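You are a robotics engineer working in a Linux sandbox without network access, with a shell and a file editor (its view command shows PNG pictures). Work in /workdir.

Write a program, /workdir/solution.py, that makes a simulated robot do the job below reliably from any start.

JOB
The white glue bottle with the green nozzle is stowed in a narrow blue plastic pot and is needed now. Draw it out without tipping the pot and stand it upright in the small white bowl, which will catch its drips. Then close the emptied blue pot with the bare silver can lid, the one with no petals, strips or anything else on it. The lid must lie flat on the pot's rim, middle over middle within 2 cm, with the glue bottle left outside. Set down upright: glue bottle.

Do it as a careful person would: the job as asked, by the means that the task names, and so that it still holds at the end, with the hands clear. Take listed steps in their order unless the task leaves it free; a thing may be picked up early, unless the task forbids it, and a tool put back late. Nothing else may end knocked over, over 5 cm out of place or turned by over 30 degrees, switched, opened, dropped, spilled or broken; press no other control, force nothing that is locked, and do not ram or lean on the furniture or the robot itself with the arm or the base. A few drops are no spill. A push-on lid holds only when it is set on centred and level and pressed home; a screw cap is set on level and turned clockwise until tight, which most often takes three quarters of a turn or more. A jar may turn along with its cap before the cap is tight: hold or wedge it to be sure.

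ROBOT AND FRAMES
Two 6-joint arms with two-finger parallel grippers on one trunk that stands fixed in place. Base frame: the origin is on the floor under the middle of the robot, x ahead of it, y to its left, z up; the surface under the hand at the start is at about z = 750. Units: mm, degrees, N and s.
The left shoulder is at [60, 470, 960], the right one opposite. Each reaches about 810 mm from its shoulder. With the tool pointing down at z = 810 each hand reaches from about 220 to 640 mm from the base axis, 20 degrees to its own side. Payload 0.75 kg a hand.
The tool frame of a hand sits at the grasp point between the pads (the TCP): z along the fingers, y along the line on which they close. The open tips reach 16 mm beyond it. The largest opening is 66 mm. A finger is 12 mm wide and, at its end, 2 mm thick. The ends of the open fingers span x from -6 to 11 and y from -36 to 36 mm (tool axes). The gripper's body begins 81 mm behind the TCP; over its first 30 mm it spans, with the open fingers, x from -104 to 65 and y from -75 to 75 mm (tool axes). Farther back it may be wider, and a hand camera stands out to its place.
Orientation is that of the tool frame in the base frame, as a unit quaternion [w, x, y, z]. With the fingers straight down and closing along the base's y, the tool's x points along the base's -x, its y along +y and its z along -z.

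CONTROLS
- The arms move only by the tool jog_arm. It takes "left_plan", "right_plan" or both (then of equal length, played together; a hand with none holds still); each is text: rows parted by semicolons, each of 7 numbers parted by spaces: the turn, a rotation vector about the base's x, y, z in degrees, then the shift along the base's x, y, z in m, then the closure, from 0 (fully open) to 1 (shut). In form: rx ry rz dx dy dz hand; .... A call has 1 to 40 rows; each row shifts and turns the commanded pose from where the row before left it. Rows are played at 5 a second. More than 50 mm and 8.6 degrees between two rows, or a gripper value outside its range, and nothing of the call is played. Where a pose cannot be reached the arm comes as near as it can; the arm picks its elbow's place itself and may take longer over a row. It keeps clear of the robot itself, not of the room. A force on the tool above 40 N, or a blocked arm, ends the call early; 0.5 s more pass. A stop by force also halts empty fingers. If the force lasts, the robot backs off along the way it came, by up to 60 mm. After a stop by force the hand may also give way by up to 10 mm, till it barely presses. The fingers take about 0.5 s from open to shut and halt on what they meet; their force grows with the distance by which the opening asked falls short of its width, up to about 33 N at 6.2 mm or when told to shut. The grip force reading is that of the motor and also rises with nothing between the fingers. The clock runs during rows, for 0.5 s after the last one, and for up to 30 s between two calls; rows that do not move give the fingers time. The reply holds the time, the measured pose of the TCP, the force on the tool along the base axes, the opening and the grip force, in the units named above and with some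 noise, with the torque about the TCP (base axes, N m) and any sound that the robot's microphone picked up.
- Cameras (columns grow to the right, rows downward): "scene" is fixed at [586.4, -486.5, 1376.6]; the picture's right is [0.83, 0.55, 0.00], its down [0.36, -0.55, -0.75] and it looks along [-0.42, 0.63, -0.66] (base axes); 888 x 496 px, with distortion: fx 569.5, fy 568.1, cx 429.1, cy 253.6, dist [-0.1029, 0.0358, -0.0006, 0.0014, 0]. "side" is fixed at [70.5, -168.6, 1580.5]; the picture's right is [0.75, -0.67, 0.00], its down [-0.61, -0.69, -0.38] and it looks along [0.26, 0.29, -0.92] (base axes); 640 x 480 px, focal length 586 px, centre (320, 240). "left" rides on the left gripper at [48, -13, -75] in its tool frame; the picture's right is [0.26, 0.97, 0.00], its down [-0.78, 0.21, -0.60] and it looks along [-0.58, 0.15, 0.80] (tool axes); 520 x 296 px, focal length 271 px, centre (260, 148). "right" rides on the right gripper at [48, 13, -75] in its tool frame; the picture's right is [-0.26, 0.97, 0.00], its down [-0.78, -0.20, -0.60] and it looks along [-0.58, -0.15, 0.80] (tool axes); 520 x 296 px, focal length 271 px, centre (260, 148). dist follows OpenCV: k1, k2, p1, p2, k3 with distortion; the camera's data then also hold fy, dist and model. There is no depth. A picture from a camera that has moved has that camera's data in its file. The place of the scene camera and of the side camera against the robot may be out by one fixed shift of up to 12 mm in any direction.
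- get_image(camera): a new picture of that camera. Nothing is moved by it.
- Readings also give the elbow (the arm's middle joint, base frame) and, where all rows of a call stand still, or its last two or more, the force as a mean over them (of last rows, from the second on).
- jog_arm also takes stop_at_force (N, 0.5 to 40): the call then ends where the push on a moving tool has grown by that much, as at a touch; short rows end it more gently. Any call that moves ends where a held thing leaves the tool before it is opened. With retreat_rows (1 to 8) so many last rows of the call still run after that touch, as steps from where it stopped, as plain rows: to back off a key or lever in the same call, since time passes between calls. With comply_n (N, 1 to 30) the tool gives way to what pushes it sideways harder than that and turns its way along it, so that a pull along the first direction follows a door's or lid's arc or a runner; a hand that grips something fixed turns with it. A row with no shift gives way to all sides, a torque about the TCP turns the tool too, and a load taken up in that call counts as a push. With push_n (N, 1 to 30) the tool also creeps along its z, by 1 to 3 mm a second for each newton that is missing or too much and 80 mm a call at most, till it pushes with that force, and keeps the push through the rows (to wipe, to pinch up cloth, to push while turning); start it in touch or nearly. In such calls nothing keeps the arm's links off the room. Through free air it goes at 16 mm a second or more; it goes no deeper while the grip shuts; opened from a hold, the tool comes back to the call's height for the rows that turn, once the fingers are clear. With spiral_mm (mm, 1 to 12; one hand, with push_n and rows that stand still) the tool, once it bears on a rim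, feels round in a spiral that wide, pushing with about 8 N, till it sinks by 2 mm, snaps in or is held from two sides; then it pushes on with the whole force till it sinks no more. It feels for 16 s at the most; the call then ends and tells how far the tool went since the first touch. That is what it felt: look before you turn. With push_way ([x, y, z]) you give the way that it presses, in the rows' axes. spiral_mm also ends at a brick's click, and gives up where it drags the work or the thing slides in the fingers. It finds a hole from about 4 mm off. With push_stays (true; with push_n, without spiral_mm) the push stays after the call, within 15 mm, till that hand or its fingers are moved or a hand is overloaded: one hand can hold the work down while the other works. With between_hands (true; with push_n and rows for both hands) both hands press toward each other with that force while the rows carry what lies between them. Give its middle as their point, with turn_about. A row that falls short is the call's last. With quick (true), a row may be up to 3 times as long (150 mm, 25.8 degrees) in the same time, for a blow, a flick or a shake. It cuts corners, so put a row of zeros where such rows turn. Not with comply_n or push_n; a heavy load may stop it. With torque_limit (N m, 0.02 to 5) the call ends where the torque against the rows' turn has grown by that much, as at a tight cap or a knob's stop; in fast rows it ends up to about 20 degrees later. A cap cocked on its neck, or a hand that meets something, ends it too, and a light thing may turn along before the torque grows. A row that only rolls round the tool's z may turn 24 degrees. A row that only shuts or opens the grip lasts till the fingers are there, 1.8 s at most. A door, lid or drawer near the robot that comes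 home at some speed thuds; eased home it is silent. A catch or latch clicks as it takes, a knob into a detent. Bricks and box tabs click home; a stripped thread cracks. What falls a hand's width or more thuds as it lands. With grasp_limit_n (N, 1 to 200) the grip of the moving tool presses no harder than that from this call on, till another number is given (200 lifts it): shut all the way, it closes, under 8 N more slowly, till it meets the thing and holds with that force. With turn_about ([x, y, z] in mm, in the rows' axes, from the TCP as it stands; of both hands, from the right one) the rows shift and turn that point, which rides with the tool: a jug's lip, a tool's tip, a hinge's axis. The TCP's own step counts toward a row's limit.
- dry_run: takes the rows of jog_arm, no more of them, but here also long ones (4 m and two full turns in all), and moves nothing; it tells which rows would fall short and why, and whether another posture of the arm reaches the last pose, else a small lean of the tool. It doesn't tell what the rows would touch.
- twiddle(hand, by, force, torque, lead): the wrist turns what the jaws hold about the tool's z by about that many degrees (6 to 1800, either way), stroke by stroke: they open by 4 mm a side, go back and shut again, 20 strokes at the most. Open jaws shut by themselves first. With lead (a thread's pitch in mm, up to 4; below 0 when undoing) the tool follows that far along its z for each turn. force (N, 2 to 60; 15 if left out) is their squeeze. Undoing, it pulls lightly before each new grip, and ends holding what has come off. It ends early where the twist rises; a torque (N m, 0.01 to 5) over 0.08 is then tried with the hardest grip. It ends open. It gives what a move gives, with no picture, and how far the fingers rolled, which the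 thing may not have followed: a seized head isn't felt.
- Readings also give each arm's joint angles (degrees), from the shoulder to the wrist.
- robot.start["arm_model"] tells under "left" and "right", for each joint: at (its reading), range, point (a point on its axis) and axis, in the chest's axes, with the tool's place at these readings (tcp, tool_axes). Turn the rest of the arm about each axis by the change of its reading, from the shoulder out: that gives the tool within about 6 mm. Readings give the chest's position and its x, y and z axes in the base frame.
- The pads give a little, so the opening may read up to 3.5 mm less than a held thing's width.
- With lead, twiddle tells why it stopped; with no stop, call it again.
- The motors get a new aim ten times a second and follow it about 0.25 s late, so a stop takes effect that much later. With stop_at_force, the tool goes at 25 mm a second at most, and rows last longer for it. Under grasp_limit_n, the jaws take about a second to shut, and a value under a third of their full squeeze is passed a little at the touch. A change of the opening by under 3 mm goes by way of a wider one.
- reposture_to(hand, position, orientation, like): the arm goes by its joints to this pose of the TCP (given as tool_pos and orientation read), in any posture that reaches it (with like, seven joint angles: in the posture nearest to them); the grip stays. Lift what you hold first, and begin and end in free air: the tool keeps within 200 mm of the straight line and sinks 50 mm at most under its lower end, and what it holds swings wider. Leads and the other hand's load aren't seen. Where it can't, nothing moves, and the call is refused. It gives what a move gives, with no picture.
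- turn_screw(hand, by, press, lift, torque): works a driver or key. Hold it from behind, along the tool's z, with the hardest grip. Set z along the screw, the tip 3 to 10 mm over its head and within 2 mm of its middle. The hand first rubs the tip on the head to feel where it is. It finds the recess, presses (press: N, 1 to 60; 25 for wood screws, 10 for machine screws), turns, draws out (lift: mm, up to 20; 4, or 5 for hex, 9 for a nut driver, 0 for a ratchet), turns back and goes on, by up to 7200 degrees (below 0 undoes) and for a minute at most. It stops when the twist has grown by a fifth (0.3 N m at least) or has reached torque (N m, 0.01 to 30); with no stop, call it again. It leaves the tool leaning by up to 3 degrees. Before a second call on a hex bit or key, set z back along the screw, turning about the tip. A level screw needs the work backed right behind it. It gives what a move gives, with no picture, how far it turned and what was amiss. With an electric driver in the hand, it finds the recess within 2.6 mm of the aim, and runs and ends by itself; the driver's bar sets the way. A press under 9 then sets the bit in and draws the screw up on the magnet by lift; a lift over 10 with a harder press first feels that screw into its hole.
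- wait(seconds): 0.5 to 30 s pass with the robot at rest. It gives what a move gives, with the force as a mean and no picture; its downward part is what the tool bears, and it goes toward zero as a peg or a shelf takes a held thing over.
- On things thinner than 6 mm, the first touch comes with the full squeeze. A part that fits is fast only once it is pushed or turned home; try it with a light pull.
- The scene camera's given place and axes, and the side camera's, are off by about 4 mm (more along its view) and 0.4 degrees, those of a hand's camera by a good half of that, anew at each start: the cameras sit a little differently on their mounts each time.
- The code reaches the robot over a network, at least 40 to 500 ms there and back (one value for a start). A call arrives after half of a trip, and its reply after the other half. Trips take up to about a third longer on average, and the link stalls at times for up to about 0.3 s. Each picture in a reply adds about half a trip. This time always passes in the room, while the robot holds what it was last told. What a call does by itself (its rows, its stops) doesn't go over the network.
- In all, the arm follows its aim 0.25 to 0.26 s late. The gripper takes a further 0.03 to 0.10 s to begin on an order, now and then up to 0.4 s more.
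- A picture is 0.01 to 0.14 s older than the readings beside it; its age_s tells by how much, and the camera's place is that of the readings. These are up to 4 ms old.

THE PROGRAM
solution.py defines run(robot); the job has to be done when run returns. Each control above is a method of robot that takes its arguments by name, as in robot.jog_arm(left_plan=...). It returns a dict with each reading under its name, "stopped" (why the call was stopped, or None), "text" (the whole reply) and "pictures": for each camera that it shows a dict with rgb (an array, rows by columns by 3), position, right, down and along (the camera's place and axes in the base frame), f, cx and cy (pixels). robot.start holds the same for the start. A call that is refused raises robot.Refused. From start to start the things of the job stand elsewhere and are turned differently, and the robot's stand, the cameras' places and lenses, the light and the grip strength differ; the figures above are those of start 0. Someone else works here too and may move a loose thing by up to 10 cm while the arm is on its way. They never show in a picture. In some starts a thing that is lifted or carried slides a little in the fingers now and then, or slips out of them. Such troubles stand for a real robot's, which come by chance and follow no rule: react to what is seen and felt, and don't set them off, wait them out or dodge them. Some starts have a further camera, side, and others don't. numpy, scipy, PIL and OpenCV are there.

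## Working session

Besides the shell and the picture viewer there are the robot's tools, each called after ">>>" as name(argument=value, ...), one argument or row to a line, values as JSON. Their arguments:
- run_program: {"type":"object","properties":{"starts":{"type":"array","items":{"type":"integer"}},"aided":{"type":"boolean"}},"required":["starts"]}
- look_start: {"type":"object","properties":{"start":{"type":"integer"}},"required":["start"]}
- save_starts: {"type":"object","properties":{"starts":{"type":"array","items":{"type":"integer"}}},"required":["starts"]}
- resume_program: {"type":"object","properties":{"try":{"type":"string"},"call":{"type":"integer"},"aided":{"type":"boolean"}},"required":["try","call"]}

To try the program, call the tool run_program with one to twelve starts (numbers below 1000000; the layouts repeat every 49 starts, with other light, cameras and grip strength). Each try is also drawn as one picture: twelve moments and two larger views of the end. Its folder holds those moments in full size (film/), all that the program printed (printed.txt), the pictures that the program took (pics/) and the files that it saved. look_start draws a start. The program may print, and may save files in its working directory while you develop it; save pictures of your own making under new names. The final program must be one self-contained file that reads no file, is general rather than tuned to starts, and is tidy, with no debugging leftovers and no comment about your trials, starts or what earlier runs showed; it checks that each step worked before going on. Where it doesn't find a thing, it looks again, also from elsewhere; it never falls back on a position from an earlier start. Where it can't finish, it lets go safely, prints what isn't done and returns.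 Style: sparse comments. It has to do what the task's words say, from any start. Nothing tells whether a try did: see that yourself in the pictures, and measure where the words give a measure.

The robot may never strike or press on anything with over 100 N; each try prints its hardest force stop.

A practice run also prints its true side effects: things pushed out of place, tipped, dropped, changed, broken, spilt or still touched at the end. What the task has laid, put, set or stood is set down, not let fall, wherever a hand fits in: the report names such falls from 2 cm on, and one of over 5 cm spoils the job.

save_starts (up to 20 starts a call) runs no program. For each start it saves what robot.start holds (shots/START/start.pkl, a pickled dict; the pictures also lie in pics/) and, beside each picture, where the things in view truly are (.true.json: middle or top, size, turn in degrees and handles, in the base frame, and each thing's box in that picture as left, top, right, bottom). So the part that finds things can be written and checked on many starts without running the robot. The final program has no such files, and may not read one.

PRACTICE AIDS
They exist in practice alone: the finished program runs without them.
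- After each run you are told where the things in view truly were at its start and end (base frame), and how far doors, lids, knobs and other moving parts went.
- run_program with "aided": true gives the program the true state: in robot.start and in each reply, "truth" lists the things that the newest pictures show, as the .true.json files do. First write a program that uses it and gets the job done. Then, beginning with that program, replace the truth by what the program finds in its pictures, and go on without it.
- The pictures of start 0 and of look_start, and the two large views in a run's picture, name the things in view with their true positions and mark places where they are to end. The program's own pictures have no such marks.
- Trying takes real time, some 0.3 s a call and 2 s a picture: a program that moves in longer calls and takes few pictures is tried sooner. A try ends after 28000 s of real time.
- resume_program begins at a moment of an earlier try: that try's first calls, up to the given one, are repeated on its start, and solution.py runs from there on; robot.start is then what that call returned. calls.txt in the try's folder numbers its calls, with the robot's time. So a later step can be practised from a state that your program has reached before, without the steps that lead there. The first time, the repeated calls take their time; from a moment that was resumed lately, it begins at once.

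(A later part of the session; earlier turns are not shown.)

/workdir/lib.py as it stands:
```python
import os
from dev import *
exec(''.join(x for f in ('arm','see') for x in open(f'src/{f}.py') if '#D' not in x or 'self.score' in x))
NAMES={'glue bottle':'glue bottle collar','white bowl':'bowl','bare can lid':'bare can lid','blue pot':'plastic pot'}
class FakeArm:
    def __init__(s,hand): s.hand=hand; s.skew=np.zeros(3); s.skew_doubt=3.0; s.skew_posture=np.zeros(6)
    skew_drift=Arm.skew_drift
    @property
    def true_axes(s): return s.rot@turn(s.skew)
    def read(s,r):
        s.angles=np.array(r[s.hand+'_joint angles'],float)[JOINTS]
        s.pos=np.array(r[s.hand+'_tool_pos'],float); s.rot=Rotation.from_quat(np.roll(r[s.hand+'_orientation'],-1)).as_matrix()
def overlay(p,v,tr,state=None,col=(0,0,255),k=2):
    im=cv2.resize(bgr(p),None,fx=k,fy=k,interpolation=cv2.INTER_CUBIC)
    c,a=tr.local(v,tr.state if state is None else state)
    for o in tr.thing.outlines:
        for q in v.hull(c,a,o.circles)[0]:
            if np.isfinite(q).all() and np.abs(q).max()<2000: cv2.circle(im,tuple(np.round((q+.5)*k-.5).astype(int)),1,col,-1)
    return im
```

>>> run_program(
  starts=[24,16],
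  aided=true,
)

```text
start 24: the program ran to its end; ended at 229 s after 116 calls; force stops 0; side effects: none; picture: runs/020_start24/film.png
truly, at the start (base frame, mm): glue bottle middle [470.0, 40.0, 812.0], turned -90.0 degrees; bead bowl top [309.0, 101.0, 757.0], turned -160.0 degrees; bare can lid middle [380.0, -160.0, 836.0], turned -90.0 degrees; plastic pot middle [470.0, 40.0, 796.0], turned -90.0 degrees; glue nozzle middle [470.0, 40.0, 883.0], turned to 180.0 degrees (shut 0.0, open 180.0); glue bottle collar middle [470.0, 40.0, 865.0], turned -90.0 degrees; bowl middle [309.0, 101.0, 769.0], turned -160.0 degrees; bead jar middle [380.0, -160.0, 792.0], turned -90.0 degrees; hot glue stick middle [531.0, 388.0, 884.0], slid to 0.0 (shut 0.0, open 44.0); paper rose middle [601.0, 120.0, 802.0], turned -90.0 degrees; paper scrap middle [624.0, 150.0, 790.0]; paper scrap middle [642.0, 125.0, 790.0]; tassel stand middle [672.0, 117.0, 838.0], turned -90.0 degrees; glue gun middle [621.0, 404.0, 838.0], turned 10.0 degrees; wiping cloth middle [649.0, 203.0, 751.0]; paper rose middle [666.0, -4.0, 801.0], turned -90.0 degrees
truly, at the end (base frame, mm): glue bottle middle [309.0, 97.0, 815.0], turned -93.0 degrees; bead bowl top [309.0, 100.0, 757.0], turned -160.0 degrees; bare can lid middle [473.0, 34.0, 843.0], turned -64.0 degrees; plastic pot middle [471.0, 43.0, 796.0], turned -90.0 degrees; glue nozzle middle [309.0, 97.0, 886.0], turned to 180.0 degrees (shut 0.0, open 180.0); glue bottle collar middle [309.0, 97.0, 868.0], turned -93.0 degrees; bowl middle [309.0, 100.0, 769.0], turned -160.0 degrees; bead jar middle [380.0, -160.0, 792.0], turned -90.0 degrees; paper rose middle [666.0, -4.0, 801.0], turned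 -90.0 degrees; paper sheet middle [583.0, -99.0, 750.0]; paper rose middle [601.0, 120.0, 802.0], turned -90.0 degrees; pencil middle [697.0, -40.0, 793.0], turned 68.0 degrees; can lid with two petals middle [659.0, -169.0, 791.0], turned -90.0 degrees; tassel stand middle [672.0, 117.0, 838.0], turned -90.0 degrees; paper petal middle [694.0, -144.0, 801.0]; paper scrap middle [642.0, 125.0, 790.0]
truly, parts that move: glue nozzle turns from 0 (shut) to 180 (open) degrees: 180 at the start, 180 to 180 on the way, 180 at the end; hot glue stick slides from 0 (shut) to 44 (open) mm: 0 at the start, 0 to 0 on the way, 0 at the end; glue gun trigger slides from 0 (shut) to 10 (open) mm: -0 at the start, -0 to -0 on the way, -0 at the end

start 16: the program ran to its end; ended at 299 s after 139 calls; force stops 0; side effects: none; picture: runs/020_start16/film.png
truly, at the start (base frame, mm): glue bottle middle [470.0, -10.0, 812.0], turned -90.0 degrees; bead bowl top [273.0, -5.0, 757.0], turned -116.0 degrees; bare can lid middle [380.0, -210.0, 836.0], turned -90.0 degrees; plastic pot middle [470.0, -10.0, 796.0], turned -90.0 degrees; glue nozzle middle [470.0, -10.0, 883.0], turned to 180.0 degrees (shut 0.0, open 180.0); glue bottle collar middle [470.0, -10.0, 865.0], turned -90.0 degrees; bowl middle [273.0, -5.0, 769.0], turned -116.0 degrees; bead jar middle [380.0, -210.0, 792.0], turned -90.0 degrees; hot glue stick middle [531.0, 338.0, 884.0], slid to 0.0 (shut 0.0, open 44.0); paper rose middle [601.0, 70.0, 802.0], turned -90.0 degrees; glue gun switch middle [571.0, 345.0, 907.0], slid to 0.0 (shut 0.0, open 12.0); paper scrap middle [624.0, 100.0, 790.0]; paper scrap middle [642.0, 75.0, 790.0]; tassel stand middle [672.0, 67.0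, 838.0], turned -90.0 degrees; glue gun middle [621.0, 354.0, 838.0], turned 10.0 degrees; wiping cloth middle [649.0, 153.0, 751.0]
truly, at the end (base frame, mm): glue bottle middle [271.0, -8.0, 815.0], turned -92.0 degrees; bead bowl top [273.0, -5.0, 757.0], turned -115.0 degrees; bare can lid middle [468.0, -10.0, 843.0], turned -65.0 degrees; plastic pot middle [465.0, 0.0, 796.0], turned -90.0 degrees; glue nozzle middle [271.0, -8.0, 886.0], turned to 180.0 degrees (shut 0.0, open 180.0); glue bottle collar middle [271.0, -8.0, 868.0], turned -92.0 degrees; bowl middle [273.0, -5.0, 769.0], turned -115.0 degrees; bead jar middle [380.0, -210.0, 792.0], turned -90.0 degrees; paper sheet middle [583.0, -149.0, 750.0]; paper rose middle [666.0, -54.0, 801.0], turned -90.0 degrees; paper rose middle [601.0, 70.0, 802.0], turned -90.0 degrees; can lid with two petals middle [659.0, -219.0, 791.0], turned -90.0 degrees; pencil middle [697.0, -90.0, 793.0], turned 68.0 degrees; paper petal middle [694.0, -194.0, 801.0]; tassel stand middle [672.0, 67.0, 838.0], turned -90.0 degrees; paper scrap middle [642.0, 75.0, 790.0]
truly, parts that move: glue nozzle turns from 0 (shut) to 180 (open) degrees: 180 at the start, 180 to 180 on the way, 180 at the end; hot glue stick slides from 0 (shut) to 44 (open) mm: 0 at the start, 0 to 0 on the way, 0 at the end; glue gun switch slides from 0 (shut) to 12 (open) mm: 0 at the start, 0 to 0 on the way, 0 at the end; glue gun trigger slides from 0 (shut) to 10 (open) mm: -0 at the start, -0 to -0 on the way, -0 at the end
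```

```bash
cd /workdir && python rep.py 020; grep -v "  see" runs/020_start16/notes.txt | cut -c1-110 | sed -n 6,75p
```

```text
 16 [24 24 row 15 (left): held thing left tool;] [24 left was stopped on its way] [27 white bowl [274. -12. 787.] failed] t1 foot(-1,-3) plan(29,100,4,100) ld(1,-3) ld(3,-10) END bot(-2,-3,46)t0 lid(3,-10,47)t0 pot:11mm,0deg,t0 | lbowl.67 lbottle.52 rlid.55 lpot.38 llid.79
 24 t1 foot(0,-4) plan(36,100,4,100) ld(2,-4) ld(2,-10) END bot(0,-3,46)t0 lid(2,-9,47)t0 | lbowl.77 lbottle.48 rlid.55 lpot.46 llid.73
#5 survey glue bottle [470. -16. 865.] 0.84
#5 survey white bowl [274. -12. 787.] 1.66
#5 survey white bowl [ 362. -208.  787.] 0.31
#5 survey bare can lid [ 382. -220.  836.] 1.59
#5 survey bare can lid [ 634. -224.  836.] 0.32
#9   miss [-2.3 -1.2 -2.5]
#14   miss [-3.  -1.9 -6.2]
#16   miss [0.1 0.4 1.2]
#16 flat [35. 45. 97. 62.]
#19   miss [-0.7 -0.2 -1.7]
#21   miss [-0.1 -0.5  0.5]
#21 grip [-53.9  -2.   88.9]
#23       TRUE glue bottle [468.0, -10.0, 812.0] tilt 1 yaw -89.0
#23 gripped 26.6
#24       TRUE glue bottle [466.0, -1.0, 812.0] tilt 0 yaw -75.0
#24       TRUE plastic pot [465.0, -2.0, 796.0] tilt 0 yaw -90.0
#24       STOP 24 stopped in row 15 (left hand): the held thing left the tool; the commanded pose is now the m
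#24 TROUBLE the left hand was stopped on its way
#27 guess white bowl [274. -12. 787.] failed
#32 survey white bowl [274. -12. 787.] 1.54
#36   miss [-1.7 -1.1  1.9]
#41   miss [-3.6  0.2 -5.2]
#41 flat [38. 58. 97. 69.]
#44   miss [-0.2 -1.4 -2.1]
#47   miss [-0.5 -1.1 -1.2]
#47 grip [-52.9  -1.2  87.6]
#49 gripped 26.3
#50       TRUE glue bottle [467.0, -1.0, 938.0] tilt 1 yaw -75.0
#50 lifted 26.3
#51       TRUE glue bottle [270.0, -9.0, 937.0] tilt 1 yaw -91.0
#52       TRUE glue bottle [269.0, -8.0, 872.0] tilt 1 yaw -91.0
#53   hold [-48.8   1.5  86.7]
#53   miss [-1.6 -2.1  2.4]
#54       TRUE glue bottle [270.0, -7.0, 838.0] tilt 0 yaw -92.0
#55   hold [-48.7   1.7  87. ]
#55   miss [-1.8 -1.   0.2]
#56       TRUE glue bottle [269.0, -6.0, 834.0] tilt 1 yaw -92.0
#57       TRUE glue bottle [269.0, -6.0, 832.0] tilt 1 yaw -92.0
#58       TRUE glue bottle [269.0, -4.0, 828.0] tilt 1 yaw -92.0
#59       TRUE glue bottle [270.0, -7.0, 827.0] tilt 1 yaw -92.0
#60       TRUE glue bottle [270.0, -7.0, 825.0] tilt 1 yaw -92.0
#61       TRUE glue bottle [270.0, -7.0, 822.0] tilt 1 yaw -92.0
#62       TRUE glue bottle [269.0, -7.0, 820.0] tilt 0 yaw -92.0
#63       TRUE glue bottle [269.0, -6.0, 817.0] tilt 1 yaw -92.0
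#64       TRUE glue bottle [269.0, -7.0, 815.0] tilt 0 yaw -92.0
#66       TRUE glue bottle [271.0, -8.0, 815.0] tilt 0 yaw -92.0
#67   hold [-48.2   1.7  87.4]
#67 down [ -0.8  -2.1 -33.3]
#72 stands True [-2.3 -0.6 73.5]
#76 survey blue pot [466. -12. 842.] 0.43
#76 survey bare can lid [ 382. -220.  836.] 1.60
#87   miss [-3.6  2.9 -4.1]
#89   miss [-0.8  2.6 -4.2]
#92   miss [-0.8  0.4 -2. ]
#94   miss [-0.7  0.4 -0.5]
#95 pinch [-0.7  0.1 -1.6]
#96       TRUE bare can lid [380.0, -210.0, 838.0] tilt 4 yaw -90.0
#97       TRUE bare can lid [380.0, -209.0, 841.0] tilt 7 yaw -90.0
#98 pinched 0.6
#98 plan [ 12.6  28.8 100.    4.  100. ]
#99       TRUE bare can lid [381.0, -210.0, 947.0] tilt 6 yaw -90.0
#100       TRUE bare can lid [466.0, -7.0, 953.0] tilt 3 yaw -65.0
#101   offset [  1.9  -8.7 104.1]
#102       TRUE bare can lid [465.0, -5.0, 891.0] tilt 4 yaw -65.0
#103   offset [ 1.1 -6.1 43.2]
#104       TRUE bare can lid [465.0, -5.0, 870.0] tilt 4 yaw -65.0
#105   offset [ 0.4 -6.2 22.7]
#106       TRUE bare can lid [465.0, -5.0, 867.0] tilt 4 yaw -65.0
#107       TRUE bare can lid [464.0, -5.0, 863.0] tilt 4 yaw -65.0
#108       TRUE bare can lid [465.0, -5.0, 861.0] tilt 4 yaw -65.0
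```

>>> run_program(
  starts=[3,15,21,22,25,26,27,28],
  aided=true,
)

```text
start 3: the program ran to its end; ended at 275 s after 113 calls; force stops 0; side effects: none; picture: runs/021_start3/film.png
truly, at the start (base frame, mm): glue bottle middle [520.0, -10.0, 812.0], turned -90.0 degrees; bead bowl top [313.0, 139.0, 757.0], turned 110.0 degrees; bare can lid middle [430.0, -210.0, 836.0], turned -90.0 degrees; plastic pot middle [520.0, -10.0, 796.0], turned -90.0 degrees; bowl middle [313.0, 139.0, 769.0], turned 110.0 degrees; glue nozzle middle [520.0, -10.0, 883.0], turned to 180.0 degrees (shut 0.0, open 180.0); bead jar middle [430.0, -210.0, 792.0], turned -90.0 degrees; glue bottle collar middle [520.0, -10.0, 865.0], turned -90.0 degrees; hot glue stick middle [581.0, 338.0, 884.0], slid to 0.0 (shut 0.0, open 44.0); glue gun switch middle [620.0, 345.0, 907.0], slid to 0.0 (shut 0.0, open 12.0); paper rose middle [651.0, 70.0, 802.0], turned -90.0 degrees; glue gun middle [671.0, 354.0, 838.0], turned 10.0 degrees; paper scrap middle [674.0, 100.0, 790.0]; paper scrap middle [692.0, 75.0, 790.0]; battery pack middle [650.0, 350.0, 761.0], turned 10.0 degrees; tassel stand middle [722.0, 67.0, 838.0], turned -90.0 degrees
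truly, at the end (base frame, mm): glue bottle middle [317.0, 136.0, 815.0], turned -104.0 degrees; bead bowl top [313.0, 138.0, 757.0], turned 110.0 degrees; bare can lid middle [519.0, -14.0, 843.0], turned -78.0 degrees; plastic pot middle [520.0, -11.0, 796.0], turned -89.0 degrees; glue nozzle middle [317.0, 136.0, 886.0], turned to 180.0 degrees (shut 0.0, open 180.0); glue bottle collar middle [317.0, 136.0, 868.0], turned -104.0 degrees; bowl middle [313.0, 138.0, 769.0], turned 110.0 degrees; bead jar middle [430.0, -210.0, 792.0], turned -90.0 degrees; paper sheet middle [633.0, -149.0, 750.0]; paper rose middle [716.0, -54.0, 801.0], turned -90.0 degrees; paper rose middle [651.0, 70.0, 802.0], turned -90.0 degrees; pencil middle [747.0, -90.0, 793.0], turned 68.0 degrees; can lid with two petals middle [710.0, -219.0, 791.0], turned -90.0 degrees; tassel stand middle [722.0, 67.0, 838.0], turned -90.0 degrees; paper petal middle [744.0, -194.0, 801.0]; paper scrap middle [692.0, 75.0, 790.0]
truly, parts that move: glue nozzle turns from 0 (shut) to 180 (open) degrees: 180 at the start, 180 to 180 on the way, 180 at the end; hot glue stick slides from 0 (shut) to 44 (open) mm: 0 at the start, 0 to 0 on the way, 0 at the end; glue gun switch slides from 0 (shut) to 12 (open) mm: 0 at the start, 0 to 0 on the way, 0 at the end; glue gun trigger slides from 0 (shut) to 10 (open) mm: -0 at the start, -0 to -0 on the way, -0 at the end

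start 15: the program ran to its end; ended at 235 s after 105 calls; force stops 0; side effects: none; picture: runs/021_start15/film.png
truly, at the start (base frame, mm): glue bottle middle [470.0, 40.0, 812.0], turned -90.0 degrees; bead bowl top [227.0, 196.0, 757.0], turned -99.0 degrees; bare can lid middle [380.0, -160.0, 836.0], turned -90.0 degrees; plastic pot middle [470.0, 40.0, 796.0], turned -90.0 degrees; glue nozzle middle [470.0, 40.0, 883.0], turned to 180.0 degrees (shut 0.0, open 180.0); glue bottle collar middle [470.0, 40.0, 865.0], turned -90.0 degrees; bowl middle [227.0, 196.0, 769.0], turned -99.0 degrees; hot glue stick middle [531.0, 388.0, 884.0], slid to 0.0 (shut 0.0, open 44.0); glue gun switch middle [570.0, 395.0, 907.0], slid to 0.0 (shut 0.0, open 12.0); paper rose middle [601.0, 120.0, 802.0], turned -90.0 degrees; paper sheet middle [570.0, -270.0, 751.0]; paper scrap middle [624.0, 150.0, 790.0]; bead jar middle [380.0, -160.0, 792.0], turned -90.0 degrees; paper scrap middle [642.0, 125.0, 790.0]; glue gun middle [621.0, 404.0, 838.0], turned 10.0 degrees; tassel stand middle [672.0, 117.0, 838.0], turned -90.0 degrees
truly, at the end (base frame, mm): glue bottle middle [226.0, 190.0, 815.0], turned -92.0 degrees; bead bowl top [228.0, 193.0, 757.0], turned -99.0 degrees; bare can lid middle [472.0, 34.0, 843.0], turned -65.0 degrees; plastic pot middle [471.0, 39.0, 796.0], turned -91.0 degrees; glue nozzle middle [226.0, 190.0, 886.0], turned to 180.0 degrees (shut 0.0, open 180.0); glue bottle collar middle [226.0, 190.0, 868.0], turned -92.0 degrees; bowl middle [228.0, 193.0, 769.0], turned -99.0 degrees; bead jar middle [380.0, -160.0, 792.0], turned -90.0 degrees; paper sheet middle [583.0, -99.0, 750.0]; paper rose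 middle [666.0, -4.0, 801.0], turned -90.0 degrees; paper rose middle [601.0, 120.0, 802.0], turned -90.0 degrees; pencil middle [697.0, -40.0, 793.0], turned 68.0 degrees; can lid with two petals middle [660.0, -169.0, 791.0], turned -90.0 degrees; tassel stand middle [672.0, 117.0, 838.0], turned -90.0 degrees; paper petal middle [694.0, -144.0, 801.0]; paper scrap middle [642.0, 125.0, 790.0]
truly, parts that move: glue nozzle turns from 0 (shut) to 180 (open) degrees: 180 at the start, 180 to 180 on the way, 180 at the end; hot glue stick slides from 0 (shut) to 44 (open) mm: 0 at the start, 0 to 0 on the way, 0 at the end; glue gun switch slides from 0 (shut) to 12 (open) mm: 0 at the start, 0 to 0 on the way, 0 at the end; glue gun trigger slides from 0 (shut) to 10 (open) mm: -0 at the start, -0 to -0 on the way, -0 at the end

start 21: the program ran to its end; ended at 232 s after 106 calls; force stops 0; side effects: none; picture: runs/021_start21/film.png
truly, at the start (base frame, mm): glue bottle middle [470.0, 90.0, 812.0], turned -90.0 degrees; bead bowl top [259.0, 144.0, 757.0], turned -62.0 degrees; bare can lid middle [380.0, -110.0, 836.0], turned -90.0 degrees; plastic pot middle [470.0, 90.0, 796.0], turned -90.0 degrees; glue nozzle middle [470.0, 90.0, 883.0], turned to 180.0 degrees (shut 0.0, open 180.0); bead jar middle [380.0, -110.0, 792.0], turned -90.0 degrees; glue bottle collar middle [470.0, 90.0, 865.0], turned -90.0 degrees; bowl middle [259.0, 144.0, 769.0], turned -62.0 degrees; paper rose middle [601.0, 170.0, 802.0], turned -90.0 degrees; glue gun middle [621.0, 454.0, 838.0], turned 10.0 degrees; paper scrap middle [624.0, 200.0, 790.0]; paper sheet middle [583.0, -49.0, 750.0]; paper scrap middle [642.0, 175.0, 790.0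]; tassel stand middle [672.0, 167.0, 838.0], turned -90.0 degrees; paper sheet middle [570.0, -220.0, 751.0]; can lid with two petals middle [660.0, -119.0, 791.0], turned -90.0 degrees
truly, at the end (base frame, mm): glue bottle middle [262.0, 144.0, 815.0], turned -93.0 degrees; bead bowl top [260.0, 143.0, 757.0], turned -62.0 degrees; bare can lid middle [470.0, 86.0, 843.0], turned -75.0 degrees; plastic pot middle [471.0, 91.0, 796.0], turned -87.0 degrees; glue nozzle middle [262.0, 144.0, 886.0], turned to 180.0 degrees (shut 0.0, open 180.0); glue bottle collar middle [262.0, 144.0, 868.0], turned -93.0 degrees; bowl middle [260.0, 143.0, 769.0], turned -62.0 degrees; bead jar middle [380.0, -110.0, 792.0], turned -90.0 degrees; paper sheet middle [583.0, -49.0, 750.0]; paper rose middle [666.0, 46.0, 801.0], turned -90.0 degrees; paper rose middle [601.0, 170.0, 802.0], turned -90.0 degrees; can lid with two petals middle [660.0, -119.0, 791.0], turned -90.0 degrees; pencil middle [697.0, 10.0, 793.0], turned 68.0 degrees; tassel stand middle [672.0, 167.0, 838.0], turned -90.0 degrees; paper petal middle [694.0, -94.0, 801.0]; paper scrap middle [642.0, 175.0, 790.0]
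truly, parts that move: glue nozzle turns from 0 (shut) to 180 (open) degrees: 180 at the start, 180 to 180 on the way, 180 at the end; glue gun switch slides from 0 (shut) to 12 (open) mm: 0 at the start, 0 to 0 on the way, 0 at the end; hot glue stick slides from 0 (shut) to 44 (open) mm: 0 at the start, 0 to 0 on the way, 0 at the end; glue gun trigger slides from 0 (shut) to 10 (open) mm: -0 at the start, -0 to -0 on the way, -0 at the end

start 22: the program ran to its end; ended at 275 s after 140 calls; force stops 0; side effects: none; picture: runs/021_start22/film.png
truly, at the start (base frame, mm): glue bottle middle [520.0, -10.0, 812.0], turned -90.0 degrees; bead bowl top [263.0, 75.0, 757.0], turned -53.0 degrees; bare can lid middle [430.0, -210.0, 836.0], turned -90.0 degrees; plastic pot middle [520.0, -10.0, 796.0], turned -90.0 degrees; glue nozzle middle [520.0, -10.0, 883.0], turned to 180.0 degrees (shut 0.0, open 180.0); bowl middle [263.0, 75.0, 769.0], turned -53.0 degrees; glue bottle collar middle [520.0, -10.0, 865.0], turned -90.0 degrees; bead jar middle [430.0, -210.0, 792.0], turned -90.0 degrees; hot glue stick middle [581.0, 338.0, 884.0], slid to 0.0 (shut 0.0, open 44.0); glue gun switch middle [621.0, 345.0, 907.0], slid to 0.0 (shut 0.0, open 12.0); paper rose middle [651.0, 70.0, 802.0], turned -90.0 degrees; paper scrap middle [674.0, 100.0, 790.0]; paper scrap middle [692.0, 75.0, 790.0]; glue gun middle [671.0, 354.0, 838.0], turned 10.0 degrees; tassel stand middle [722.0, 67.0, 838.0], turned -90.0 degrees; paper sheet middle [633.0, -149.0, 750.0]
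truly, at the end (base frame, mm): glue bottle middle [263.0, 75.0, 815.0], turned -107.0 degrees; bead bowl top [263.0, 75.0, 757.0], turned -52.0 degrees; bare can lid middle [520.0, -19.0, 843.0], turned -76.0 degrees; plastic pot middle [522.0, -10.0, 796.0], turned -89.0 degrees; glue nozzle middle [262.0, 75.0, 886.0], turned to 180.0 degrees (shut 0.0, open 180.0); glue bottle collar middle [262.0, 75.0, 868.0], turned -107.0 degrees; bowl middle [263.0, 75.0, 769.0], turned -52.0 degrees; bead jar middle [430.0, -210.0, 792.0], turned -90.0 degrees; paper sheet middle [633.0, -149.0, 750.0]; paper rose middle [716.0, -54.0, 801.0], turned -90.0 degrees; paper rose middle [651.0, 70.0, 802.0], turned -90.0 degrees; can lid with two petals middle [709.0, -219.0, 791.0], turned -90.0 degrees; pencil middle [747.0, -90.0, 793.0], turned 68.0 degrees; paper petal middle [744.0, -194.0, 801.0]; tassel stand middle [722.0, 67.0, 838.0], turned -90.0 degrees; paper scrap middle [692.0, 75.0, 790.0]
truly, parts that move: glue nozzle turns from 0 (shut) to 180 (open) degrees: 180 at the start, 180 to 180 on the way, 180 at the end; hot glue stick slides from 0 (shut) to 44 (open) mm: 0 at the start, 0 to 0 on the way, 0 at the end; glue gun switch slides from 0 (shut) to 12 (open) mm: 0 at the start, 0 to 0 on the way, 0 at the end; glue gun trigger slides from 0 (shut) to 10 (open) mm: -0 at the start, -0 to -0 on the way, -0 at the end

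start 25: the program ran to its end; ended at 235 s after 114 calls; force stops 0; side effects: none; picture: runs/021_start25/film.png
truly, at the start (base frame, mm): glue bottle middle [470.0, 40.0, 812.0], turned -90.0 degrees; bead bowl top [241.0, 120.0, 757.0], turned -163.0 degrees; bare can lid middle [380.0, -160.0, 836.0], turned -90.0 degrees; plastic pot middle [470.0, 40.0, 796.0], turned -90.0 degrees; glue nozzle middle [470.0, 40.0, 883.0], turned to 180.0 degrees (shut 0.0, open 180.0); glue bottle collar middle [470.0, 40.0, 865.0], turned -90.0 degrees; bead jar middle [380.0, -160.0, 792.0], turned -90.0 degrees; bowl middle [241.0, 120.0, 769.0], turned -163.0 degrees; paper rose middle [601.0, 120.0, 802.0], turned -90.0 degrees; paper sheet middle [583.0, -99.0, 750.0]; hot glue stick middle [531.0, 388.0, 884.0], slid to 0.0 (shut 0.0, open 44.0); paper scrap middle [624.0, 150.0, 790.0]; paper scrap middle [642.0, 125.0, 790.0]; paper sheet middle [570.0, -270.0, 751.0]; glue gun switch middle [570.0, 395.0, 907.0], slid to 0.0 (shut 0.0, open 12.0); tassel stand middle [672.0, 117.0, 838.0], turned -90.0 degrees
truly, at the end (base frame, mm): glue bottle middle [241.0, 119.0, 815.0], turned -104.0 degrees; bead bowl top [241.0, 120.0, 757.0], turned -163.0 degrees; bare can lid middle [472.0, 33.0, 843.0], turned -64.0 degrees; plastic pot middle [472.0, 41.0, 796.0], turned -90.0 degrees; glue nozzle middle [241.0, 119.0, 886.0], turned to 180.0 degrees (shut 0.0, open 180.0); glue bottle collar middle [241.0, 119.0, 868.0], turned -104.0 degrees; bowl middle [241.0, 120.0, 769.0], turned -163.0 degrees; bead jar middle [380.0, -160.0, 792.0], turned -90.0 degrees; paper rose middle [666.0, -4.0, 801.0], turned -90.0 degrees; paper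 sheet middle [583.0, -99.0, 750.0]; paper rose middle [601.0, 120.0, 802.0], turned -90.0 degrees; pencil middle [697.0, -40.0, 793.0], turned 68.0 degrees; can lid with two petals middle [660.0, -169.0, 791.0], turned -90.0 degrees; tassel stand middle [672.0, 117.0, 838.0], turned -90.0 degrees; paper petal middle [694.0, -144.0, 801.0]; paper petal middle [703.0, -166.0, 802.0]
truly, parts that move: glue nozzle turns from 0 (shut) to 180 (open) degrees: 180 at the start, 180 to 180 on the way, 180 at the end; hot glue stick slides from 0 (shut) to 44 (open) mm: 0 at the start, 0 to 0 on the way, 0 at the end; glue gun switch slides from 0 (shut) to 12 (open) mm: 0 at the start, 0 to 0 on the way, 0 at the end; glue gun trigger slides from 0 (shut) to 10 (open) mm: -0 at the start, -0 to -0 on the way, -0 at the end

start 26: the program ran to its end; ended at 228 s after 113 calls; force stops 0; side effects: none; picture: runs/021_start26/film.png
truly, at the start (base frame, mm): glue bottle middle [470.0, 40.0, 812.0], turned -90.0 degrees; bead bowl top [362.0, -11.0, 757.0], turned -89.0 degrees; bare can lid middle [380.0, -160.0, 836.0], turned -90.0 degrees; plastic pot middle [470.0, 40.0, 796.0], turned -90.0 degrees; bead jar middle [380.0, -160.0, 792.0], turned -90.0 degrees; glue nozzle middle [470.0, 40.0, 883.0], turned to 180.0 degrees (shut 0.0, open 180.0); glue bottle collar middle [470.0, 40.0, 865.0], turned -90.0 degrees; bowl middle [362.0, -11.0, 769.0], turned -89.0 degrees; paper sheet middle [583.0, -99.0, 750.0]; paper sheet middle [570.0, -270.0, 751.0]; paper rose middle [601.0, 120.0, 802.0], turned -90.0 degrees; can lid with two petals middle [659.0, -169.0, 791.0], turned -90.0 degrees
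truly, at the end (base frame, mm): glue bottle middle [363.0, -15.0, 815.0], turned -94.0 degrees; bead bowl top [362.0, -12.0, 757.0], turned -88.0 degrees; bare can lid middle [473.0, 33.0, 843.0], turned -64.0 degrees; plastic pot middle [471.0, 43.0, 796.0], turned -90.0 degrees; glue nozzle middle [363.0, -15.0, 886.0], turned to 180.0 degrees (shut 0.0, open 180.0); glue bottle collar middle [363.0, -15.0, 868.0], turned -94.0 degrees; bowl middle [362.0, -12.0, 769.0], turned -88.0 degrees; bead jar middle [380.0, -160.0, 792.0], turned -90.0 degrees; paper rose middle [666.0, -4.0, 801.0], turned -90.0 degrees; paper sheet middle [583.0, -99.0, 750.0]; paper rose middle [601.0, 120.0, 802.0], turned -90.0 degrees; pencil middle [697.0, -40.0, 793.0], turned 68.0 degrees; can lid with two petals middle [659.0, -169.0, 791.0], turned -90.0 degrees; tassel stand middle [672.0, 117.0, 838.0], turned -90.0 degrees; paper petal middle [694.0, -144.0, 801.0]; paper scrap middle [642.0, 125.0, 790.0]
truly, parts that move: glue nozzle turns from 0 (shut) to 180 (open) degrees: 180 at the start, 180 to 180 on the way, 180 at the end; hot glue stick slides from 0 (shut) to 44 (open) mm: 0 at the start, 0 to 0 on the way, 0 at the end; glue gun trigger slides from 0 (shut) to 10 (open) mm: -0 at the start, -0 to -0 on the way, -0 at the end

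start 27: the program ran to its end; ended at 265 s after 112 calls; force stops 0; side effects: none; picture: runs/021_start27/film.png
truly, at the start (base frame, mm): glue bottle middle [520.0, 40.0, 812.0], turned -90.0 degrees; bead bowl top [287.0, -20.0, 757.0], turned 22.0 degrees; bare can lid middle [430.0, -160.0, 836.0], turned -90.0 degrees; plastic pot middle [520.0, 40.0, 796.0], turned -90.0 degrees; glue nozzle middle [520.0, 40.0, 883.0], turned to 180.0 degrees (shut 0.0, open 180.0); bowl middle [287.0, -20.0, 769.0], turned 22.0 degrees; glue bottle collar middle [520.0, 40.0, 865.0], turned -90.0 degrees; bead jar middle [430.0, -160.0, 792.0], turned -90.0 degrees
truly, at the end (base frame, mm): glue bottle middle [287.0, -24.0, 815.0], turned -104.0 degrees; bead bowl top [287.0, -21.0, 757.0], turned 22.0 degrees; bare can lid middle [521.0, 32.0, 843.0], turned -75.0 degrees; plastic pot middle [521.0, 37.0, 796.0], turned -91.0 degrees; glue nozzle middle [287.0, -24.0, 886.0], turned to 180.0 degrees (shut 0.0, open 180.0); glue bottle collar middle [287.0, -24.0, 868.0], turned -104.0 degrees; bowl middle [287.0, -21.0, 769.0], turned 22.0 degrees; bead jar middle [430.0, -160.0, 792.0], turned -90.0 degrees; paper sheet middle [633.0, -99.0, 750.0]; paper rose middle [716.0, -4.0, 801.0], turned -90.0 degrees; paper rose middle [651.0, 120.0, 802.0], turned -90.0 degrees; can lid with two petals middle [710.0, -169.0, 791.0], turned -90.0 degrees; pencil middle [747.0, -40.0, 793.0], turned 68.0 degrees; tassel stand middle [722.0, 117.0, 838.0], turned -90.0 degrees; paper petal middle [744.0, -144.0, 801.0]; paper scrap middle [692.0, 125.0, 790.0]
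truly, parts that move: glue nozzle turns from 0 (shut) to 180 (open) degrees: 180 at the start, 180 to 180 on the way, 180 at the end; hot glue stick slides from 0 (shut) to 44 (open) mm: 0 at the start, 0 to 0 on the way, 0 at the end; glue gun switch slides from 0 (shut) to 12 (open) mm: 0 at the start, 0 to 0 on the way, 0 at the end; glue gun trigger slides from 0 (shut) to 10 (open) mm: -0 at the start, -0 to -0 on the way, -0 at the end

start 28: the program ran to its end; ended at 160 s after 79 calls; force stops 0; side effects: none; picture: runs/021_start28/film.png
truly, at the start (base frame, mm): glue bottle middle [470.0, 90.0, 812.0], turned -90.0 degrees; bead bowl top [260.0, 25.0, 757.0], turned 102.0 degrees; bare can lid middle [380.0, -110.0, 836.0], turned -90.0 degrees; plastic pot middle [470.0, 90.0, 796.0], turned -90.0 degrees; glue nozzle middle [470.0, 90.0, 883.0], turned to 180.0 degrees (shut 0.0, open 180.0); glue bottle collar middle [470.0, 90.0, 865.0], turned -90.0 degrees; bead jar middle [380.0, -110.0, 792.0], turned -90.0 degrees; bowl middle [260.0, 25.0, 769.0], turned 102.0 degrees; paper rose middle [601.0, 170.0, 802.0], turned -90.0 degrees; hot glue stick middle [531.0, 438.0, 884.0], slid to 0.0 (shut 0.0, open 44.0); paper scrap middle [624.0, 200.0, 790.0]; glue gun switch middle [570.0, 445.0, 907.0], slid to 0.0 (shut 0.0, open 12.0); paper scrap middle [642.0, 175.0, 790.0]; tassel stand middle [672.0, 167.0, 838.0], turned -90.0 degrees; paper sheet middle [583.0, -49.0, 750.0]; paper sheet middle [570.0, -220.0, 751.0]
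truly, at the end (base frame, mm): glue bottle middle [260.0, 25.0, 815.0], turned -114.0 degrees; bead bowl top [260.0, 24.0, 757.0], turned 102.0 degrees; bare can lid middle [380.0, -110.0, 836.0], turned -90.0 degrees; plastic pot middle [470.0, 90.0, 796.0], turned -90.0 degrees; glue nozzle middle [260.0, 25.0, 886.0], turned to 180.0 degrees (shut 0.0, open 180.0); bead jar middle [380.0, -110.0, 792.0], turned -90.0 degrees; glue bottle collar middle [260.0, 25.0, 868.0], turned -114.0 degrees; paper rose middle [601.0, 170.0, 802.0], turned -90.0 degrees; hot glue stick middle [531.0, 438.0, 884.0], slid to 0.0 (shut 0.0, open 44.0); paper scrap middle [624.0, 200.0, 790.0]; glue gun switch middle [570.0, 445.0, 907.0], slid to 0.0 (shut 0.0, open 12.0); tassel stand middle [672.0, 167.0, 838.0], turned -90.0 degrees; paper scrap middle [642.0, 175.0, 790.0]; bowl middle [260.0, 24.0, 769.0], turned 102.0 degrees; glue gun middle [621.0, 454.0, 838.0], turned 10.0 degrees; wiping cloth middle [649.0, 253.0, 751.0]
truly, parts that move: glue nozzle turns from 0 (shut) to 180 (open) degrees: 180 at the start, 180 to 180 on the way, 180 at the end; hot glue stick slides from 0 (shut) to 44 (open) mm: 0 at the start, 0 to 0 on the way, 0 at the end; glue gun switch slides from 0 (shut) to 12 (open) mm: 0 at the start, 0 to 0 on the way, 0 at the end; glue gun trigger slides from 0 (shut) to 10 (open) mm: -0 at the start, -0 to -0 on the way, -0 at the end
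Not done: closing the pot with the lid (the bare can lid can't be found).
```

```bash
cd /workdir && python rep.py 021; sed -n '/stands/,$p' runs/021_start28/notes.txt | cut -c1-120; grep -n "STOP" runs/020_start16/notes.txt; cat runs/021_start28/calls.txt | sed -n '56,80p' | cut -c1-200
```

```text
  3 t1 foot(3,-3) plan(26,90,10,100) ld(0,-4) END bot(4,-2,46)t0 lid(-1,-3,47)t0 | lbowl.82 lbottle.52 rlid.52 lpot.65 llid.70
 15 t1 foot(-1,-3) plan(32,100,4,100) ld(1,-5) END bot(-2,-3,46)t0 lid(1,-5,47)t0 | lbowl.84 lbottle.54 rlid.54 lpot.51 llid.68
 21 t0 foot(2,0) plan(26,90,10,100) ld(-1,-5) END bot(2,1,46)t0 lid(-1,-5,47)t0 | lbowl.73 lbottle.47 rlid.52 lpot.56 llid.81
 22 t0 foot(0,-1) [62 blue pot [518. -12. 842.] failed] [70 blue pot [518. -12. 842.] failed] plan(26,90,10,100) ld(-3,-2) ld(-1,-9) END bot(0,0,46)t0 lid(-2,-9,47)t0 | lbowl.73 lbottle.49 rlid.50 lpot.22 llid.68
 25 t1 foot(0,-1) plan(32,100,4,100) ld(2,-4) ld(1,-8) END bot(0,-1,46)t0 lid(0,-8,47)t0 | lbowl.83 lbottle.47 rlid.53 lpot.43 llid.76
 26 t0 foot(1,-2) plan(34,100,4,100) ld(1,-3) ld(2,-10) END bot(1,-3,46)t0 lid(2,-10,47)t0 | lbowl.78 lbottle.58 rlid.50 lpot.57 llid.63
 27 t1 foot(-1,-4) plan(26,90,10,100) ld(-1,-1) ld(-1,-5) END bot(0,-3,46)t0 lid(0,-5,47)t0 | lbowl.76 lbottle.63 rlid.59 lpot.56 llid.83
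 28 t1 foot(-1,1) [53 bare can lid [ 374. -112.  836.] failed] [59 bare can lid [ 374. -112.  836.] failed] [65 bare can lid [ 370. -116.  836.] failed] [71 bare can lid [ 374. -112.  836.] failed] END bot(0,1,46)t0 lid(-90,-200,40)t0 | lbowl.83 lbottle.52 rlid.33
#47 stands True [ 0.6  0.2 70.2]
#51 survey blue pot [446.  96. 842.] 0.20
#51 survey bare can lid [ 374. -112.  836.] 1.40
#53   see right bare can lid 0.49 [ 397.  -121.   825.5    0.    -0.    -0.8    1.7    1. ] way 0
#53 guess bare can lid [ 374. -112.  836.] failed
#57 survey bare can lid [ 374. -112.  836.] 1.46
#59   see right bare can lid 0.41 [ 395.6 -122.9  824.8    0.    -0.    -0.2    1.7    1.1] way 0
#59 guess bare can lid [ 374. -112.  836.] failed
#63 survey bare can lid [ 370. -116.  836.] 1.19
#65   see right bare can lid 0.41 [ 399.5 -116.7  827.    -0.     0.    -1.7    1.6    1.1] way 0
#65 guess bare can lid [ 370. -116.  836.] failed
#69 survey bare can lid [ 374. -112.  836.] 1.73
#69 survey bare can lid [430. -88. 836.] 0.50
#71   see right bare can lid 0.43 [ 396.  -125.   828.9    0.     0.    -0.5    1.6    0.3] way 0
#71 guess bare can lid [ 374. -112.  836.] failed
#73   see right bare can lid 0.51 [ 419.7 -107.8  809.2    0.     0.    -0.7   -0.3   -2.4] way 0
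#73 guess bare can lid [430. -88. 836.] failed
#77 survey bare can lid [ 374. -112.  836.] 1.21
#79   see right bare can lid 0.33 [ 390.6 -125.3  826.4    0.    -0.    -0.3    1.7    1.6] way 0
#79 guess bare can lid [ 374. -112.  836.] failed
29:#24       STOP 24 stopped in row 15 (left hand): the held thing left the tool; the commanded pose is now the measured one
56 115.4 s get_image
57 115.8 s get_image
58 121.4 s jog_arm
59 121.5 s get_image
60 125.8 s jog_arm
61 125.9 s get_image
62 126.3 s get_image
63 126.7 s get_image
64 132.2 s jog_arm
65 132.3 s get_image
66 137.6 s jog_arm
67 137.7 s get_image
68 138.1 s get_image
69 138.4 s get_image
70 144.1 s jog_arm
71 144.2 s get_image
72 147.5 s jog_arm
73 147.6 s get_image
74 152.7 s jog_arm
75 152.8 s get_image
76 153.2 s get_image
77 153.5 s get_image
78 159.6 s jog_arm
79 159.7 s get_image
```

```bash
cd /workdir && cat fits.py; grep -n "blue pot" runs/021_start22/notes.txt | cut -c1-120 | head -14; for s in 3 15 21 22 25 26 27; do grep "see right" runs/021_start$s/notes.txt | awk '{printf "%s ", $7} END {print ""}'; done
```

```text
"""python fits.py out cols scale run:idx ... overlays the logged fits"""
from lib import *
import sys
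TH={t.name:t for t in (BOTTLE,BOWL,LID,POT)}
def fit_im(log,i,k=2):
    rd=next(r for n,_,r in log[i::-1] if 'left_tool_pos' in r);cam=log[i][1]['camera'];p=log[i][2]['pictures'][cam]
    im=cv2.resize(bgr(p),None,fx=k,fy=k,interpolation=cv2.INTER_CUBIC);lab=''
    for name,state,score in log[i][2].get('fits',[]):
        arm=FakeArm(cam);arm.read(rd);v=View(p);tr=Track(arm,TH[name],state[:3],1);c,a=tr.local(v,state)
        for o in tr.thing.outlines:
            for q in v.hull(c,a,o.circles)[0]:
                if np.isfinite(q).all() and np.abs(q).max()<2000: cv2.circle(im,tuple(np.round((q+.5)*k-.5).astype(int)),2,(0,0,255),-1)
        lab+=f' {name.split()[-1]} {score:.2f}'
    return im,lab
if __name__=='__main__':
    ims=[];labs=[];logs={}
    for a in sys.argv[3:]:
        run,idx=a.split(':');log=logs.setdefault(run,None) or load('runs/'+run);logs[run]=log
        for i in idx.split(','):
            im,lab=fit_im(log,int(i));ims.append(im);labs.append(run.split('start')[-1]+'#'+i+lab)
    mont(ims,'v/a.png',int(sys.argv[1]),float(sys.argv[2]),labs)
62:#56 survey blue pot [518. -12. 842.] 0.28
65:#60   see left blue pot 0.66 [520.   -8.  844.7  -0.    0.    0.9   0.    5.1] way 0
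66:#62   see left blue pot 0.32 [517.7  -8.9 848.7  -0.    0.    0.7   0.1   5.7] way 138
67:#62 guess blue pot [518. -12. 842.] failed
68:#66 survey blue pot [518. -12. 842.] 0.28
69:#68   see left blue pot 0.63 [520.3  -6.3 845.1   0.    0.    0.9  -0.1   5.4] way 0
70:#70   see left blue pot 0.22 [518.6  -6.7 849.2  -0.    0.    0.9  -0.1   6.1] way 136
71:#70 guess blue pot [518. -12. 842.] failed
72:#74 survey blue pot [518. -12. 842.] 0.33
73:#76   see left blue pot 0.78 [519.9  -5.1 844.3  -0.    0.    0.9  -0.3   5.4] way 0
74:#78   see left blue pot 0.38 [517.2  -7.7 847.8  -0.    0.    0.7  -0.2   5.7] way 130
75:#80   see left blue pot 0.38 [516.9  -7.9 848.8  -0.    0.    0.3   0.2   5.5] way 67
94:#99   see left blue pot 0.45 [516.5  -7.3 849.5  -0.    0.    0.4   0.1   5.4] way 0
128:#136   see left blue pot 0.89 [516.4  -7.3 849.6  -0.    0.    0.4  -0.    5.4] way 0
0.82 0.58 0.59 0.71 0.53 0.52 
0.69 0.62 0.84 0.54 
0.69 0.61 0.81 0.52 
0.77 0.63 0.63 0.84 0.50 0.54 
0.64 0.65 0.79 0.53 
0.72 0.59 0.79 0.50 
0.66 0.59 0.81 0.59 
```

```bash
cd /workdir && python fits.py 3 1 021_start28:53,59,73 021_start22:60,62,70
```

```text
(no output)
```

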